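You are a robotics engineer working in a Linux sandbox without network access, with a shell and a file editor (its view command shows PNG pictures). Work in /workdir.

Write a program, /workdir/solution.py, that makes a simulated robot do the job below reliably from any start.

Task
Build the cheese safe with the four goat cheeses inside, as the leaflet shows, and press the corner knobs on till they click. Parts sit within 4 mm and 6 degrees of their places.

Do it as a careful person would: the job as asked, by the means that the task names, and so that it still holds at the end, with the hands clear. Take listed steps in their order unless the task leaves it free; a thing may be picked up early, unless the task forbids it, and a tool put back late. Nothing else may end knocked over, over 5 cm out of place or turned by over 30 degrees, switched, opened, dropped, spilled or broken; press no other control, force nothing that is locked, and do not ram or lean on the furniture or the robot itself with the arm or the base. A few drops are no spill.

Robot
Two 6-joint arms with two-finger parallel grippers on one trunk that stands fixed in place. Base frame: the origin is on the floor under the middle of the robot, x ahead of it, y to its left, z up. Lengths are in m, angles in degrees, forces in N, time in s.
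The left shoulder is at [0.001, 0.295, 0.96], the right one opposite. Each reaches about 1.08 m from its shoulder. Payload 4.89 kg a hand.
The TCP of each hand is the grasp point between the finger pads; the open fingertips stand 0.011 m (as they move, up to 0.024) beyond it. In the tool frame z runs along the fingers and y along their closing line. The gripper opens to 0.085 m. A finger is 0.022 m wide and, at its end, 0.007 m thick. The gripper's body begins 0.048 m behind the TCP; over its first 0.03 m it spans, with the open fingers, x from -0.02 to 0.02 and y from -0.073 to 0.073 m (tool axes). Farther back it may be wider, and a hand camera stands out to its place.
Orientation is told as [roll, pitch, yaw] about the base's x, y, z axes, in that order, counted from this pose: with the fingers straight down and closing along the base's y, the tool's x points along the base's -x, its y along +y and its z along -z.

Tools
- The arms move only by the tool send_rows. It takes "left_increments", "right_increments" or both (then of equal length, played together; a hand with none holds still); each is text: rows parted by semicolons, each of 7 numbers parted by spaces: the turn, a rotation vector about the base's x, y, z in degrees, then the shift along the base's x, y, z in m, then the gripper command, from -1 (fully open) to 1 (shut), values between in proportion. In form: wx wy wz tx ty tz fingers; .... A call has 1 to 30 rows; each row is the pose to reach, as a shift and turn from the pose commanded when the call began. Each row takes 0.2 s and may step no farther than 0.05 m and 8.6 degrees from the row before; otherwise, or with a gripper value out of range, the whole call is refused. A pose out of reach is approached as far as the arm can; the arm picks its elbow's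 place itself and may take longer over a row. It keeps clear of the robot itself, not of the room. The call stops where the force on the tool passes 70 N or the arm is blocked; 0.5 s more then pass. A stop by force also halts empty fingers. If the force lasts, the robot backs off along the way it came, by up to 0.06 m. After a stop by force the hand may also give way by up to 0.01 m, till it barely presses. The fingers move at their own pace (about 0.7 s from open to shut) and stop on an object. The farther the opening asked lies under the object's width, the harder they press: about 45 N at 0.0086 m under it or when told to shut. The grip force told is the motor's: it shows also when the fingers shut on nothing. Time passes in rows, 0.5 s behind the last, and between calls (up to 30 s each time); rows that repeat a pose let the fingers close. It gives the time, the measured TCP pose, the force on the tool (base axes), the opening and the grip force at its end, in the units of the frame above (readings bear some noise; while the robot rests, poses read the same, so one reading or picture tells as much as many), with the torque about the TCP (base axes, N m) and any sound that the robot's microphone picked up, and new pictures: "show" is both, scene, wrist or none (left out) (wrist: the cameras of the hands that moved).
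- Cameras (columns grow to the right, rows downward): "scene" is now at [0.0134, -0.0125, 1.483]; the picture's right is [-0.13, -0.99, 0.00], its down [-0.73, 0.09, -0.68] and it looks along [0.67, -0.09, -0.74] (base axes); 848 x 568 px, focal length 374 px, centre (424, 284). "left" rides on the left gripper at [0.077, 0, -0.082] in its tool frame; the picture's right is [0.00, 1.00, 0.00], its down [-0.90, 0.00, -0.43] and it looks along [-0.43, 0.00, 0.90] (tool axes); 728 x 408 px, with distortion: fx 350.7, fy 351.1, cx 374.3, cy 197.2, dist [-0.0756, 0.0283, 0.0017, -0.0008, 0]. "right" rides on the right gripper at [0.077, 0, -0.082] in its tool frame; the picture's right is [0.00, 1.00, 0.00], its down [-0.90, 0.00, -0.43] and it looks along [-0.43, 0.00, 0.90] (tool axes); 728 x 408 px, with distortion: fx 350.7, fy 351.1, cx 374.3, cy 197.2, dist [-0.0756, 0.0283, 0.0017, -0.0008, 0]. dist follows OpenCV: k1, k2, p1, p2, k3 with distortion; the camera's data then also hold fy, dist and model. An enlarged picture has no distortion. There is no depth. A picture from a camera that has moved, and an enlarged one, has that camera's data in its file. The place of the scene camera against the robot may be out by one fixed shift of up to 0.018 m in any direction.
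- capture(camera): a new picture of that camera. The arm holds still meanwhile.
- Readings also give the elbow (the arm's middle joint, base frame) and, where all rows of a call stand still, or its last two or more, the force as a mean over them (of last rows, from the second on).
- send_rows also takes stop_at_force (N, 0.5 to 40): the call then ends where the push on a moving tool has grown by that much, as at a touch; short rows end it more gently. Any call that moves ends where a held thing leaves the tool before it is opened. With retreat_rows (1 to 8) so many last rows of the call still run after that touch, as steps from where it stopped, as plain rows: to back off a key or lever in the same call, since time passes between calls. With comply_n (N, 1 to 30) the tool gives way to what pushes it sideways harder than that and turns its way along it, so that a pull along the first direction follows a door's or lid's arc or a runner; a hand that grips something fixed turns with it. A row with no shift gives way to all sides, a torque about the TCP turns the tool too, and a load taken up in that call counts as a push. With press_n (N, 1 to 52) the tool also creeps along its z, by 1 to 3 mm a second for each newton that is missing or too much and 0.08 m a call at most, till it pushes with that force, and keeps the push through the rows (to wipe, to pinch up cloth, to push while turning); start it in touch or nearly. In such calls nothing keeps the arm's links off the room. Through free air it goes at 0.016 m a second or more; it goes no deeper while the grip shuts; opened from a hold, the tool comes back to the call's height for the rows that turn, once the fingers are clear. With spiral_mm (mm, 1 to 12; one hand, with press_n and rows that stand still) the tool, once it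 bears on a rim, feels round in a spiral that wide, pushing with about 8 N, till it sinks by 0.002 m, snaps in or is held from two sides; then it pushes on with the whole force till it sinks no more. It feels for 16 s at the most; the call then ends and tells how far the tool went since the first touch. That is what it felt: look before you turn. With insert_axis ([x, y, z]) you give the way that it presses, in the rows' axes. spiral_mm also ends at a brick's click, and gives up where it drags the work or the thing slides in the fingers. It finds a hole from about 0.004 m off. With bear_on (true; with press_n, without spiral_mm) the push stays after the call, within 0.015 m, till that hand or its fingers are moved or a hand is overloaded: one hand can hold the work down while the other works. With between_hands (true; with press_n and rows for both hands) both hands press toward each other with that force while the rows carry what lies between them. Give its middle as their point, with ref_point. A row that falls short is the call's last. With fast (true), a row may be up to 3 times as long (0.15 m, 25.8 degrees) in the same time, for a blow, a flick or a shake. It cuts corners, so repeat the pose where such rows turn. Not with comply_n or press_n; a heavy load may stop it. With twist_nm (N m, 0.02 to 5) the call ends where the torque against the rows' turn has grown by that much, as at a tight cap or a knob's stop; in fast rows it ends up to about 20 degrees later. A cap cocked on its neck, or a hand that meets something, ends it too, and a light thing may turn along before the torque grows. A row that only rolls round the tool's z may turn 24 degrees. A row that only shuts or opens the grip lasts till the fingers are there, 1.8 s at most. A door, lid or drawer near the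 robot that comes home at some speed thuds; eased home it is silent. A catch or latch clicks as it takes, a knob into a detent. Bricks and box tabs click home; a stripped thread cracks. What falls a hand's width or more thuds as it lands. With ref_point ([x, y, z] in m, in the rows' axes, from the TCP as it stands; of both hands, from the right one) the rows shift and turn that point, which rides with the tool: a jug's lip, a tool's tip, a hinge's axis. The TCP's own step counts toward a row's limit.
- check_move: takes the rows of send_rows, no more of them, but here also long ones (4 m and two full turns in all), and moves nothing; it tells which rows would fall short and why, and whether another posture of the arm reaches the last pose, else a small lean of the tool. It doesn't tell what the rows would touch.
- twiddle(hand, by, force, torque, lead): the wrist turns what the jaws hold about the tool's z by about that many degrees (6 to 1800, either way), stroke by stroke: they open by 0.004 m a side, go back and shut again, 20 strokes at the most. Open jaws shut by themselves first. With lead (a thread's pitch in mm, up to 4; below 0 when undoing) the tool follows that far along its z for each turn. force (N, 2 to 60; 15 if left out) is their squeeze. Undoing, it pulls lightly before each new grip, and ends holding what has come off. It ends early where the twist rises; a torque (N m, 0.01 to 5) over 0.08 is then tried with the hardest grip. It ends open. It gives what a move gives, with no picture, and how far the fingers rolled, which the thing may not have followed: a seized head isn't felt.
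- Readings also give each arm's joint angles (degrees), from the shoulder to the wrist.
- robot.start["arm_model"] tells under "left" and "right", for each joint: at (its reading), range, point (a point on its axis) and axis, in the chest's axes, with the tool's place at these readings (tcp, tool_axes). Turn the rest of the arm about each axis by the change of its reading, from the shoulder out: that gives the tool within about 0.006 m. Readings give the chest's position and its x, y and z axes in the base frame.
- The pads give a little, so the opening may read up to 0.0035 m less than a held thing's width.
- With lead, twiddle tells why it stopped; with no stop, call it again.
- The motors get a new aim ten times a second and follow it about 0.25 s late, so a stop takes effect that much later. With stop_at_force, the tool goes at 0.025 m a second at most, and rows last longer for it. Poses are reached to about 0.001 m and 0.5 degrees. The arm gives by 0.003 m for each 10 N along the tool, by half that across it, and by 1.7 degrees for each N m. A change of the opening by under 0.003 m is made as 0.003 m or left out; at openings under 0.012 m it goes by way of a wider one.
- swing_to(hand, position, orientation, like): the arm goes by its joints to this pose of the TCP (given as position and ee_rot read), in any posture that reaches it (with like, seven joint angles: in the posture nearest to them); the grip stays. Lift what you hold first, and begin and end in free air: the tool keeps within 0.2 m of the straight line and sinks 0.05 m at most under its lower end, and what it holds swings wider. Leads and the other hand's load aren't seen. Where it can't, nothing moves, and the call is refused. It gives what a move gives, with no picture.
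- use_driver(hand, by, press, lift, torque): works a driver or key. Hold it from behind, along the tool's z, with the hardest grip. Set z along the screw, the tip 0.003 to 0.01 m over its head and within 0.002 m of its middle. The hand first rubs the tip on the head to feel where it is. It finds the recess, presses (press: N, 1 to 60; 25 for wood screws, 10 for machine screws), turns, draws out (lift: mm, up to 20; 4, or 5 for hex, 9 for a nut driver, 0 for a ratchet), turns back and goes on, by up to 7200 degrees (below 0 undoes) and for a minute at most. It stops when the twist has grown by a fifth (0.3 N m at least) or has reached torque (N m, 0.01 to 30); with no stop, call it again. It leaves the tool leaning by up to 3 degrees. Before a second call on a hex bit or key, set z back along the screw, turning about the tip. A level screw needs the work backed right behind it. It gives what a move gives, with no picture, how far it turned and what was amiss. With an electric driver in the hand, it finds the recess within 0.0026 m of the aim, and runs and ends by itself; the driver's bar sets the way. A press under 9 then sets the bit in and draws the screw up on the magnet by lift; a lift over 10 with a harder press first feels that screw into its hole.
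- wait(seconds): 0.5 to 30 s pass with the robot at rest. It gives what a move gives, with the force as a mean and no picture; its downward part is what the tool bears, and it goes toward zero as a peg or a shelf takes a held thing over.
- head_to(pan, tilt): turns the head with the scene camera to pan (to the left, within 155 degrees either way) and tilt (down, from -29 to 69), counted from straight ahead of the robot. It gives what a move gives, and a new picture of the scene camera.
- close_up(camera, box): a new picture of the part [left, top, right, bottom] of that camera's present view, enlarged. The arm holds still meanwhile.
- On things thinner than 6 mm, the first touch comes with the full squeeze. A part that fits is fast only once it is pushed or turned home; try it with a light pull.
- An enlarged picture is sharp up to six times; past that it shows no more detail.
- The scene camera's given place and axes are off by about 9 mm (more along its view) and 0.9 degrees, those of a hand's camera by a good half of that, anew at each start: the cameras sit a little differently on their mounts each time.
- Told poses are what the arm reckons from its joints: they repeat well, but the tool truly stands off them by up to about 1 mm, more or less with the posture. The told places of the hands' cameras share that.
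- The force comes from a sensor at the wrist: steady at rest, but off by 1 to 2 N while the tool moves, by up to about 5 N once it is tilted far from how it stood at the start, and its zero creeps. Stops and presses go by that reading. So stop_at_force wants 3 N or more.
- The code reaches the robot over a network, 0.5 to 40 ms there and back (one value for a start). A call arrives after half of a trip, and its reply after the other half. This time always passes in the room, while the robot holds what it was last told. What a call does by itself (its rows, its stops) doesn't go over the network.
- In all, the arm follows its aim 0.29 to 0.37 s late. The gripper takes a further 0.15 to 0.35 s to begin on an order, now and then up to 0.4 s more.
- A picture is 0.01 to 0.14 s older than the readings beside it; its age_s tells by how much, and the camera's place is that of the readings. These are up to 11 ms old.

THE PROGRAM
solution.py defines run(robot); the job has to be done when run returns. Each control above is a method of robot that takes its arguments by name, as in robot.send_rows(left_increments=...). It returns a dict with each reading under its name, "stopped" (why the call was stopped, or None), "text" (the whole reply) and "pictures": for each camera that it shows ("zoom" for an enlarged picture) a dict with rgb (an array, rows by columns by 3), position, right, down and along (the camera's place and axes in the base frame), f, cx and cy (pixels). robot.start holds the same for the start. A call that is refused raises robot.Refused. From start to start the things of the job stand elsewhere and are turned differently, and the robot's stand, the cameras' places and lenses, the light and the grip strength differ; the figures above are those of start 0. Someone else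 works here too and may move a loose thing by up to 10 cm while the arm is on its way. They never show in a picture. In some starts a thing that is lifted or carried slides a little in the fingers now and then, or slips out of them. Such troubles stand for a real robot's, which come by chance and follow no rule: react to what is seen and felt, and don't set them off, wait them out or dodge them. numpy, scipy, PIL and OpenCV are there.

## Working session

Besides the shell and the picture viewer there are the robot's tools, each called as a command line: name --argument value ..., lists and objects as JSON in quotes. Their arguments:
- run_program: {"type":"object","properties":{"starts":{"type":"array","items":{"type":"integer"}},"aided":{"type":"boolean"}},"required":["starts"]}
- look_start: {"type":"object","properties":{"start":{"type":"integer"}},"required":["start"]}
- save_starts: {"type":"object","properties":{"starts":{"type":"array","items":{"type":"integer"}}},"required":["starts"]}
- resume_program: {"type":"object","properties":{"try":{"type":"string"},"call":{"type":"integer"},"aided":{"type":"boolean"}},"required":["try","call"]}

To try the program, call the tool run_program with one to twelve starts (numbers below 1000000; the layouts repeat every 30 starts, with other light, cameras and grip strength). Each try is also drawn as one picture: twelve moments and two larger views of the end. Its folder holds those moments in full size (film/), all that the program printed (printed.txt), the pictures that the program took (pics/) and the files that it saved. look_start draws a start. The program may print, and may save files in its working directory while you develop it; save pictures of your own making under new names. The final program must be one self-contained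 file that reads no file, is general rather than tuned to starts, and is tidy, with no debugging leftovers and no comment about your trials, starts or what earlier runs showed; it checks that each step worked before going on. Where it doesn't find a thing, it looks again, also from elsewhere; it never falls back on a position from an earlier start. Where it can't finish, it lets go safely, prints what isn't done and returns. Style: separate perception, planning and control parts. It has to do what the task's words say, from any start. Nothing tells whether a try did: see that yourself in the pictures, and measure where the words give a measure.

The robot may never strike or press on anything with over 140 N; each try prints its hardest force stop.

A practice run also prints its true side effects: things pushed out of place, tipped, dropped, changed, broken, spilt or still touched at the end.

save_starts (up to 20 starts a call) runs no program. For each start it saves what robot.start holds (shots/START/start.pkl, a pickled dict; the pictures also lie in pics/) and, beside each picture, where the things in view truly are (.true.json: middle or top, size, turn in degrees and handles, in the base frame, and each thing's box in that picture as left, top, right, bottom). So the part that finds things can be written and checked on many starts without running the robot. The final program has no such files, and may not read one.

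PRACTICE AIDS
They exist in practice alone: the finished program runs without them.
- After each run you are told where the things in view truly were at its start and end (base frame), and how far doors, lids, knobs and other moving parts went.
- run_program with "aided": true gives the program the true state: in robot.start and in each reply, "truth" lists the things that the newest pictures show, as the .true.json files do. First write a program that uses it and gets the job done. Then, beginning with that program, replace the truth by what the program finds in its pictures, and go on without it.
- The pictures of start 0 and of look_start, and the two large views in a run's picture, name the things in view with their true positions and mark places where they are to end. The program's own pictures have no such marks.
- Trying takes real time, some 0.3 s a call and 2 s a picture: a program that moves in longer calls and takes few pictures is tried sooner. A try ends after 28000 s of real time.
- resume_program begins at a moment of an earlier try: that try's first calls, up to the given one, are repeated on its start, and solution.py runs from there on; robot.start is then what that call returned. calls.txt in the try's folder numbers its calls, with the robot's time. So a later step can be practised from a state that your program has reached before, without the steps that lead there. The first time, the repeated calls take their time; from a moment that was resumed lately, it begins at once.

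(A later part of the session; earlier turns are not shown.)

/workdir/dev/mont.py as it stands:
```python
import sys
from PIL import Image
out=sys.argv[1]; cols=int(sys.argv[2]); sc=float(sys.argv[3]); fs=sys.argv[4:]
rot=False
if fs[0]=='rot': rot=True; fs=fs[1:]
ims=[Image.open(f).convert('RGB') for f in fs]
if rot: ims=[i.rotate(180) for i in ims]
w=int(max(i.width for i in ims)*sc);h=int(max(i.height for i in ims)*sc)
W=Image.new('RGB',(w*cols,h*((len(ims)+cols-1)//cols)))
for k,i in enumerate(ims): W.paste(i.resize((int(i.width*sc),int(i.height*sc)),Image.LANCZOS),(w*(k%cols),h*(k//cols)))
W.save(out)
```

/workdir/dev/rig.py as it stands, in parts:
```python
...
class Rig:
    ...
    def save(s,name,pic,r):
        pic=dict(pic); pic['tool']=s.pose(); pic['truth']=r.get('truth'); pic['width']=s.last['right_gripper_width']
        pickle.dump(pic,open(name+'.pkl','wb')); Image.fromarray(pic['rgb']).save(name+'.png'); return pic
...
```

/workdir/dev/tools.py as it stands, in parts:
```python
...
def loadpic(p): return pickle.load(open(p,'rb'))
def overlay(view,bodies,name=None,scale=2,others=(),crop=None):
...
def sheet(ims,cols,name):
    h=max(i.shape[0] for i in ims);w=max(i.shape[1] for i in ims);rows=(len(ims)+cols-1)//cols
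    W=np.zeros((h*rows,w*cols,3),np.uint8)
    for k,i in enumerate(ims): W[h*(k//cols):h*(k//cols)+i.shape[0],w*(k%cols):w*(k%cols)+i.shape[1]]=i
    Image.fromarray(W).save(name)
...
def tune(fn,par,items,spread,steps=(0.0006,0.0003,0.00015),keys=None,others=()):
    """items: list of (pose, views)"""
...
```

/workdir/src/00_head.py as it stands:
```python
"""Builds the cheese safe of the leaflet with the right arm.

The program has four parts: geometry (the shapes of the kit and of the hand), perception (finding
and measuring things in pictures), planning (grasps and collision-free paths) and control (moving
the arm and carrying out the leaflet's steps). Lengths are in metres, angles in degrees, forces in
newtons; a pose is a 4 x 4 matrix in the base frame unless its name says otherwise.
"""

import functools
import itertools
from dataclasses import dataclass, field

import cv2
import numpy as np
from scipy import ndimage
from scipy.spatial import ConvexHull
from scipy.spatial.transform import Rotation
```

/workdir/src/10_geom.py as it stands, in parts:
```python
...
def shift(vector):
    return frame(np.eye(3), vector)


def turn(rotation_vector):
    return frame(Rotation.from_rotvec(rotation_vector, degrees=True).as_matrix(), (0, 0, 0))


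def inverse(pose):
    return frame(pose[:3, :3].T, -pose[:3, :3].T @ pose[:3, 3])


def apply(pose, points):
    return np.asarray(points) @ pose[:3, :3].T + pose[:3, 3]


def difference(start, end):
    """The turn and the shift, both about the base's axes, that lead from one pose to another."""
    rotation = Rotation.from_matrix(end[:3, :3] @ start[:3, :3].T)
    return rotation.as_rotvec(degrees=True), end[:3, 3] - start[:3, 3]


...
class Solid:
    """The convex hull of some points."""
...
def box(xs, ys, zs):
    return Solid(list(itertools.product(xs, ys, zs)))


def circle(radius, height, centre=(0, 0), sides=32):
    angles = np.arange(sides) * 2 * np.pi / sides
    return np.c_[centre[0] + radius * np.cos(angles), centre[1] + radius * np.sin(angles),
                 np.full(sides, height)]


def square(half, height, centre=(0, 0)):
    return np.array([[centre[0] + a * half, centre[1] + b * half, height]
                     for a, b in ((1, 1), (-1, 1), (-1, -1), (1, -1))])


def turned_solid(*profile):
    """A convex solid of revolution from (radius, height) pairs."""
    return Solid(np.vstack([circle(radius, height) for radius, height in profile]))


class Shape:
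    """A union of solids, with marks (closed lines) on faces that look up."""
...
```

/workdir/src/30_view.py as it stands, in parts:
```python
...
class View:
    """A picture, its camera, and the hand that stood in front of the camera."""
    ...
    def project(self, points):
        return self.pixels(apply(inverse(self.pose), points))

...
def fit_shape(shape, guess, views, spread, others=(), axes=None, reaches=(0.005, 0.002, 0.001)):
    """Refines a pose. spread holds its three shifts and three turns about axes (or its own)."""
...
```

View /workdir/view/m1.png

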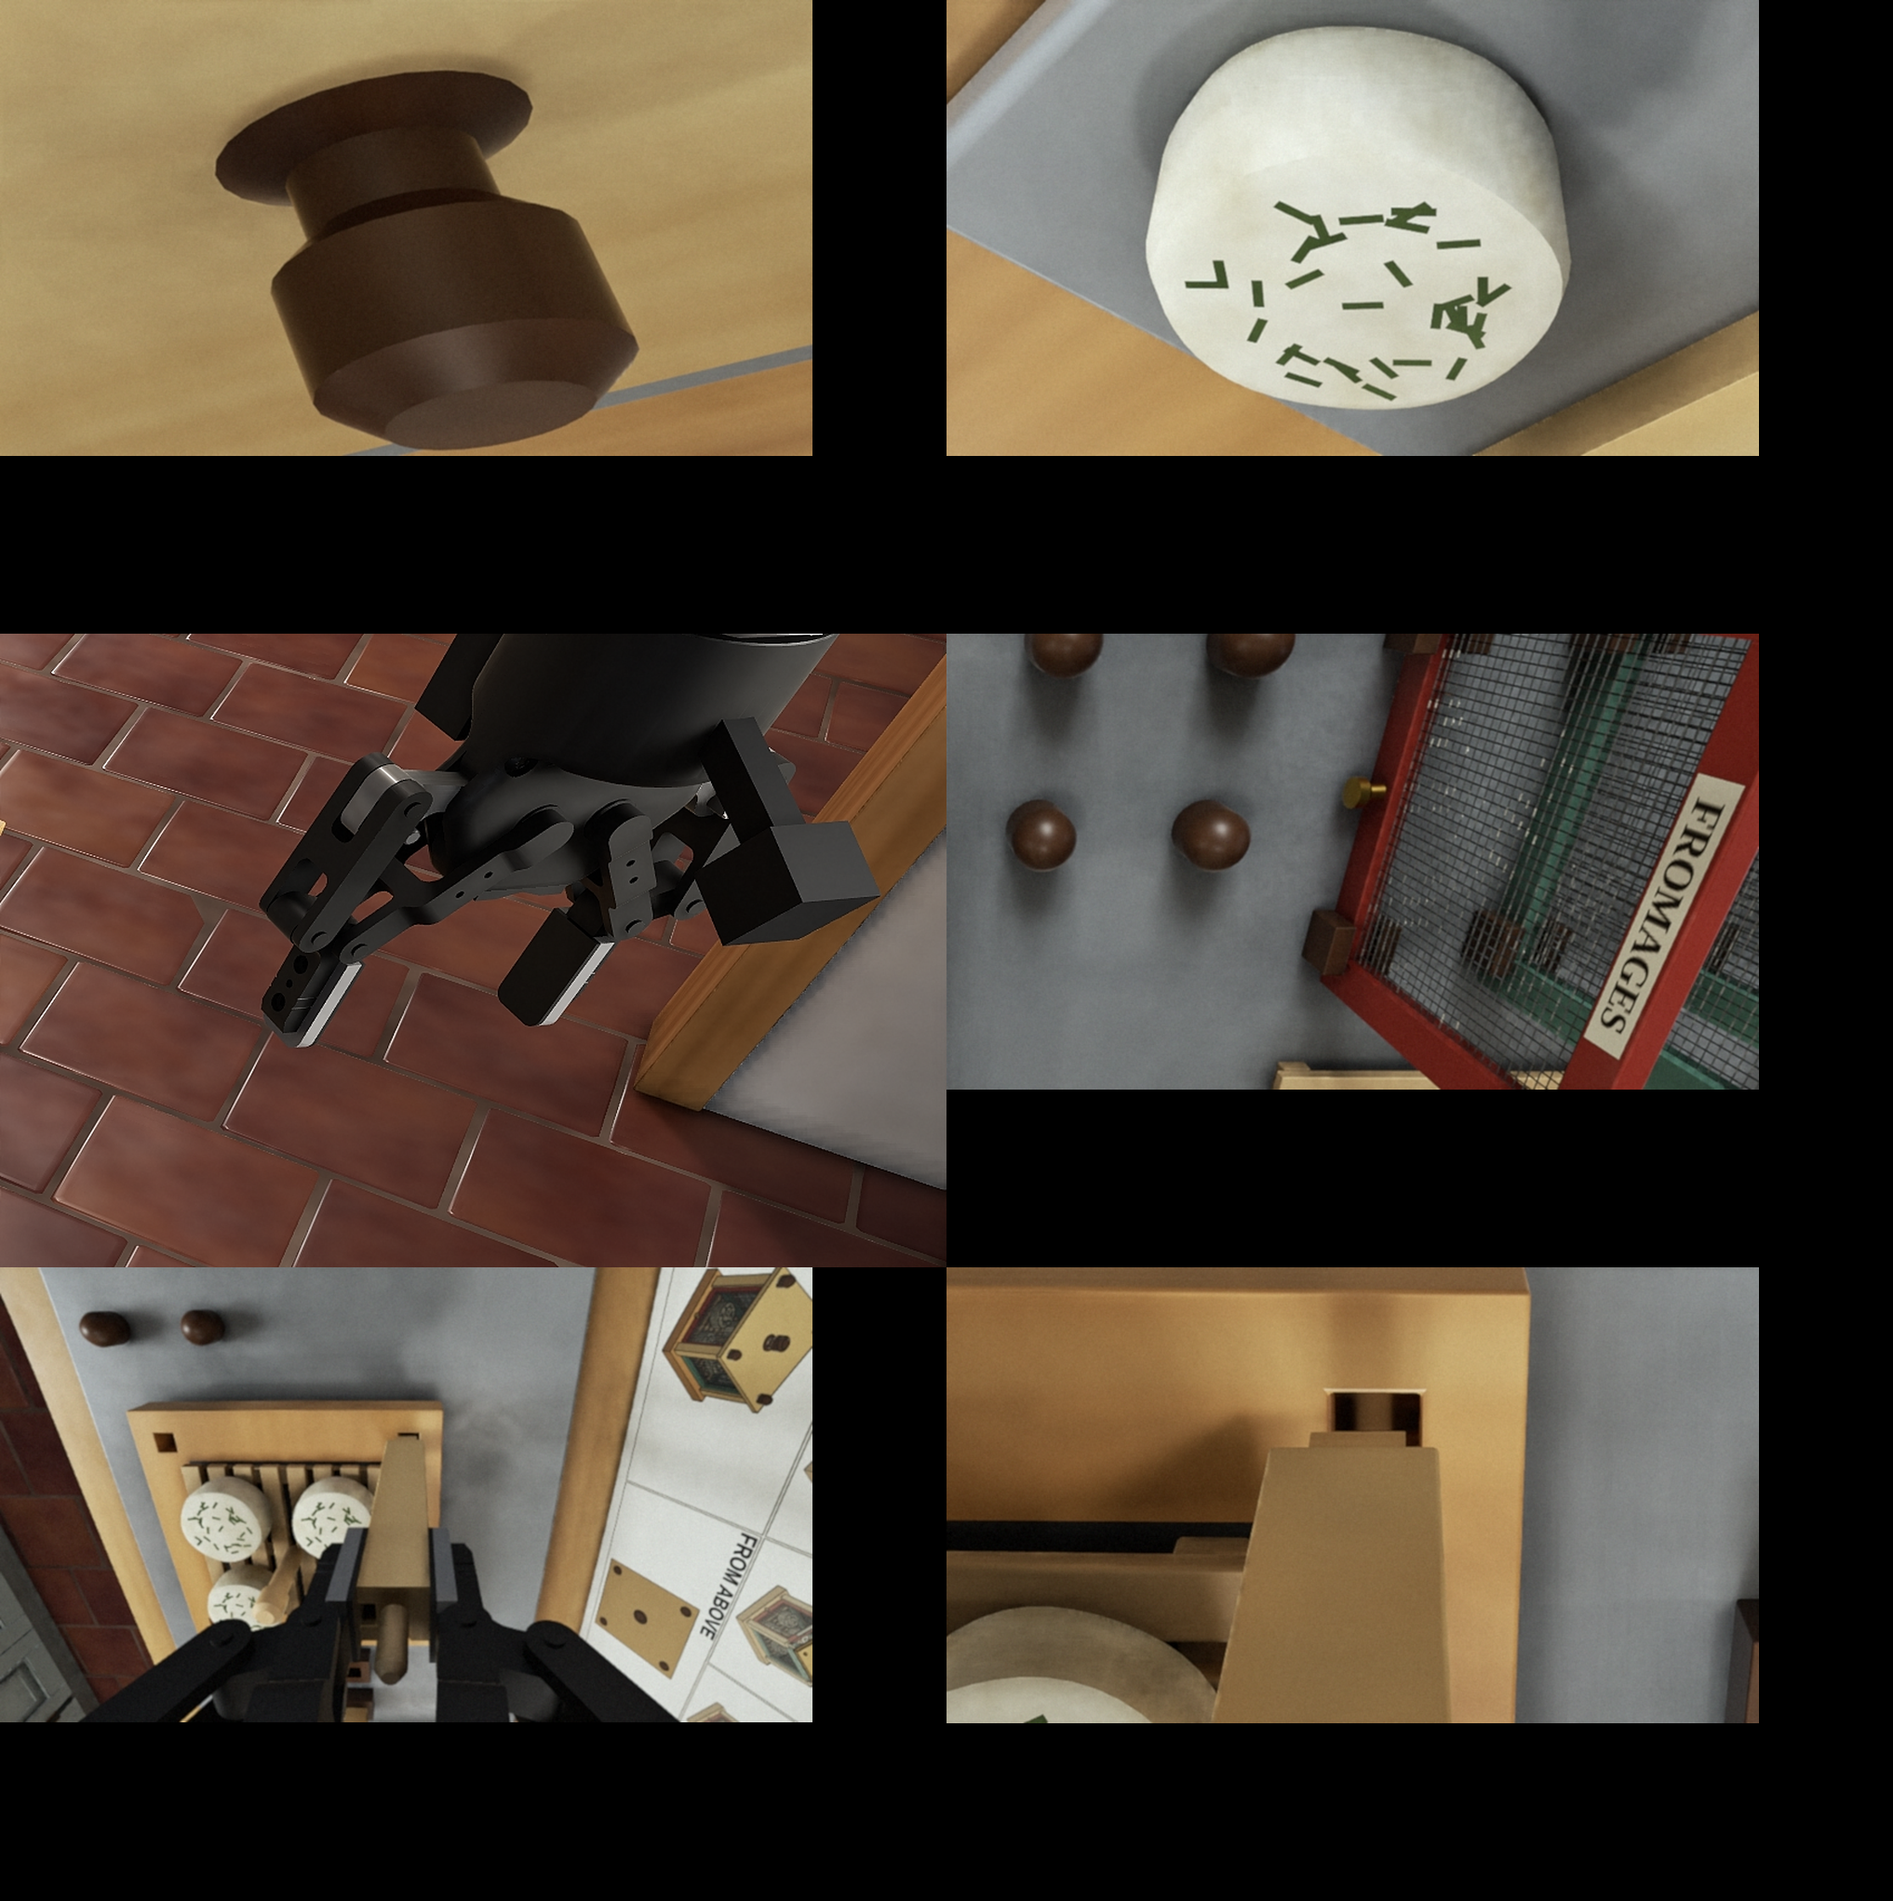

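```bash
cd /workdir; cat > dev/t6.py <<'E'
exec(''.join(open(f).read() for f in ['src/00_head.py','src/10_geom.py','src/30_view.py','dev/tools.py']))
M,F=pickle.load(open('dev/mount0.pkl','rb'))
L=lambda r,n: View(loadpic(f'runs/{r}_start0/{n}.pkl'),M)
def knob(t=0.010,rb=0.014,rn=0.008,z1=0.019,R=0.012,z2=0.024,z3=0.036,rt=0.008):
    return Shape([turned_solid((rb,t),(rn,t+0.001)),turned_solid((rn,t),(rn,z1)),turned_solid((rn,z1),(R,z2),(R,z3),(rt,0.04))])
def roof(t=0.010,rh=0.0048,h=0.095):
    return Shape([box((-h,h),(-h,h),(0,t))],[circle(rh,t,(a*.075,b*.075),16) for a in(1,-1) for b in(1,-1)])
import inspect
def dflt(fn): return {k:p.default for k,p in inspect.signature(fn).parameters.items()}
T=F@shift([0.34,0.05,0])
vs=[L('007','roofknob'),L('007','ch3_pre'),L('004','postall')]
f=fit_shape(knob(),T,vs[:1],[.003,.003,.0003,0,0,0]);print((inverse(F)@f.pose)[:3,3],f.quality)
par,Ts=tune(knob,dflt(knob),[(f.pose,vs[:1])],[.002,.002,.0001,0,0,0],steps=(0.0006,0.0003,0.00015));print(par,(inverse(F)@Ts[0])[:3,3])
f=fit_shape(roof(),T,vs[1:2],[.003,.003,.0003,0,0,1]);print((inverse(F)@f.pose)[:3,3],f.quality)
p2,T2=tune(roof,dflt(roof),[(f.pose,vs[1:2]),(f.pose,[L('007','post3_pre')])],[.002,.002,.0003,0,0,1],steps=(0.0003,0.00015),keys=['t','rh']);print(p2,(inverse(F)@T2[0])[:3,3])
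sheet([overlay(vs[0],[(knob(**par),Ts[0])],scale=1),overlay(vs[1],[(knob(**par),Ts[0]),(roof(**p2),T2[0])],scale=1)],2,'view/m1.png')
E
python dev/t6.py
```

```text
[ 0.3394  0.0478 -0.0001] 0.5967302452316077
{'t': 0.01, 'rb': 0.014, 'rn': 0.0083, 'z1': 0.0202, 'R': 0.01335, 'z2': 0.02415, 'z3': 0.036, 'rt': 0.0095} [0.3395 0.0474 0.0001]
[ 0.3404  0.0494 -0.0004] 0.9125
{'t': 0.0097, 'rh': 0.0042, 'h': 0.095} [ 0.341   0.0499 -0.0007]
```

View /workdir/view/m1.png

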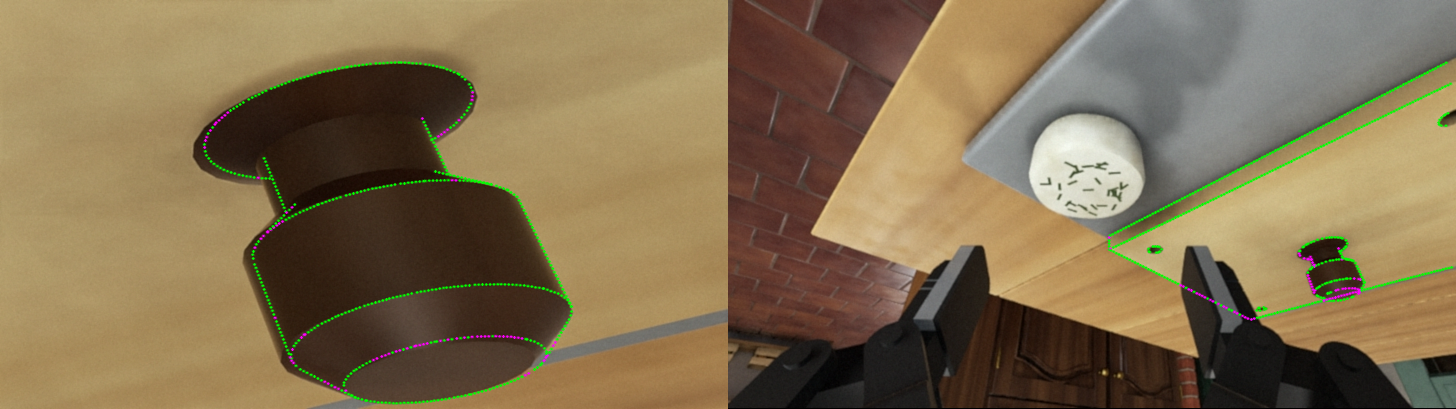

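```bash
cd /workdir; sed -i 's/rb=0.014,rn=0.008,z1=0.019,R=0.012,z2=0.024,z3=0.036,rt=0.008/rb=0.015,rn=0.009,z1=0.020,R=0.014,z2=0.024,z3=0.036,rt=0.009/; s/T=F@shift(\[0.34,0.05,0\])/T=F@shift([0.3404,0.0494,-0.0004])/' dev/t6.py; python dev/t6.py
```

```text
[ 0.3404  0.0493 -0.0004] 0.989010989010989
{'t': 0.01, 'rb': 0.01485, 'rn': 0.009, 'z1': 0.02015, 'R': 0.014, 'z2': 0.024, 'z3': 0.036, 'rt': 0.009} [ 0.3404  0.0491 -0.0004]
[ 0.3405  0.0496 -0.0006] 0.915
{'t': 0.00985, 'rh': 0.00405, 'h': 0.095} [ 0.341   0.0501 -0.0009]
```

View /workdir/view/m1.png

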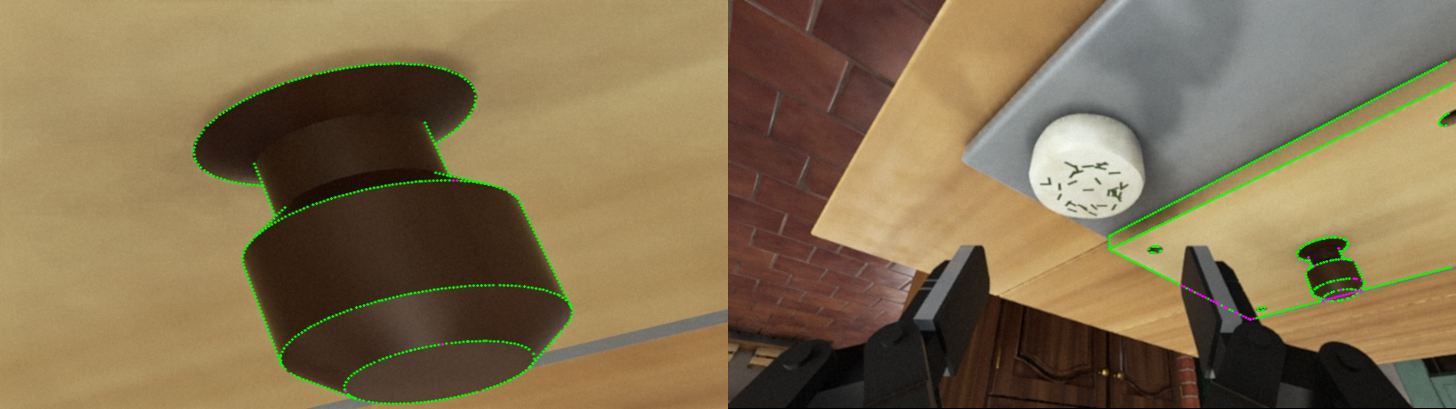

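```bash
cd /workdir; cat > dev/t7.py <<'E'
exec(''.join(open(f).read() for f in ['src/00_head.py','src/10_geom.py','src/30_view.py','dev/tools.py']))
M,F=pickle.load(open('dev/mount0.pkl','rb'))
def post(h=0.01,g=0.004,d=0.005,z0=0.019,z1=0.136,zt=0.157,r=0.004,rt=0.00225,ch=0.003,t=0.006,tc=0.0015,tz=0.003):
    zs=(z0,z1)
    return Shape([box((-h,d),(-h,d),zs),box((d,h),(-h,-g),zs),box((-h,-g),(d,h),zs),box((g,h),(g,h),zs),
      turned_solid((r,z1),(r,zt-ch),(rt,zt)),Solid(np.vstack([square(t-tc,0),square(t,tz),square(t,z0)]))])
import inspect
def dflt(fn): return {k:p.default for k,p in inspect.signature(fn).parameters.items()}
p=loadpic('runs/007_start0/tenon.pkl'); v=View(p)
T=F@shift([0.145,0.0256,0.03])
Image.fromarray(p['rgb']).save('view/m2.png')
print(v.project(apply(T,[[0,0,0],[0,0,0.019],[0,0,.136]])))
E
python dev/t7.py;  python dev/mont.py view/m1.png 2 1.0 runs/007_start0/tenon.png runs/007_start0/post{0,2,3}_heldz.png
```

```text
[[423.7072 302.9791]
 [428.7122 272.7151]
 [462.3908  69.0682]]
```

View /workdir/view/m1.png

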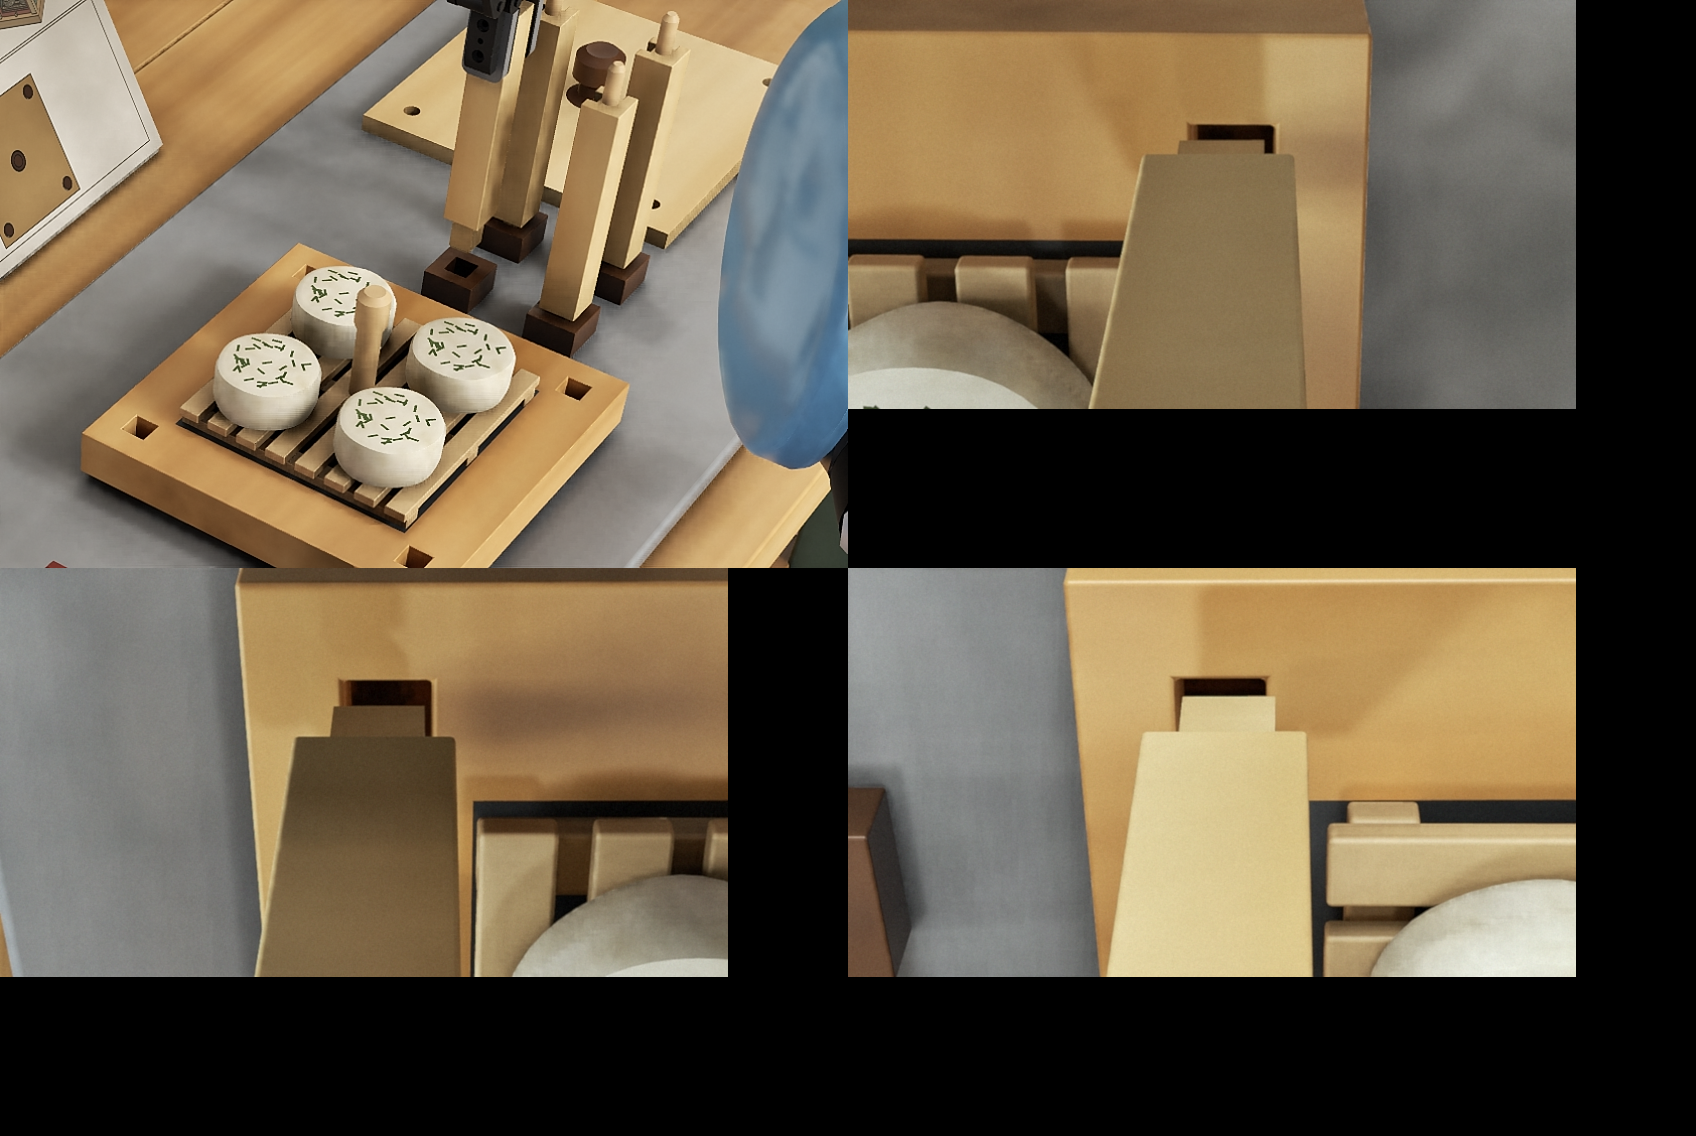

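```bash
cd /workdir; cat > dev/t7.py <<'E'
exec(''.join(open(f).read() for f in ['src/00_head.py','src/10_geom.py','src/30_view.py','dev/tools.py']))
M,F=pickle.load(open('dev/mount0.pkl','rb'))
def post(h=0.01,g=0.004,d=0.005,z0=0.019,z1=0.136,zt=0.157,r=0.004,rt=0.00225,ch=0.003,t=0.006,tc=0.0015,tz=0.003):
    zs=(z0,z1)
    return Shape([box((-h,d),(-h,d),zs),box((d,h),(-h,-g),zs),box((-h,-g),(d,h),zs),box((g,h),(g,h),zs),
      turned_solid((r,z1),(r,zt-ch),(rt,zt)),Solid(np.vstack([square(t-tc,0),square(t,tz),square(t,z0)]))])
import inspect
def dflt(fn): return {k:p.default for k,p in inspect.signature(fn).parameters.items()}
L=lambda n: View(loadpic(f'runs/007_start0/{n}.pkl'),M)
its=[];ims=[]
for i,(pu,pv,a) in enumerate([(-1,1,-90),(1,1,180),(-1,-1,0),(1,-1,90)]):
    vs=[L('post%d_held'%i),L('post%d_heldz'%i)]
    T=F@shift([pu*.075,pv*.075,0.036])@turn([0,0,a])
    f=fit_shape(post(),T,vs,[.002,.002,.001,.5,.5,.5],reaches=(0.003,0.0015,0.001,0.0005)); print((inverse(T)@f.pose)[:3,3]*1000,difference(T,f.pose)[0],f.quality)
    its.append((f.pose,vs))
par,Ts=tune(post,dflt(post),its,[.001,.001,.001,.3,.3,.3],steps=(0.0004,0.0002),keys=['z0','t','tz']);print(par)
sheet([overlay(v,[(post(**par),T)],scale=1) for T,(_,vs) in list(zip(Ts,its))[1:] for v in vs],2,'view/m1.png')
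E
python dev/t7.py
```

```text
[ 1.2037 -0.1098 -0.9737] [0.4389 0.5188 0.1502] 0.9294354838709677
[ 2.0679  2.4216 -0.4999] [ 0.4638 -0.3168  0.212 ] 0.9161425576519916
[-0.0654 -0.2645 -1.0847] [ 1.3795  0.8838 -0.1948] 0.9301848049281314
[-1.317   1.036  -0.4631] [-0.4827  0.8732  0.0623] 0.9028925619834711
{'h': 0.01, 'g': 0.004, 'd': 0.005, 'z0': 0.0194, 'z1': 0.136, 'zt': 0.157, 'r': 0.004, 'rt': 0.00225, 'ch': 0.003, 't': 0.006, 'tc': 0.0015, 'tz': 0.0026}
```

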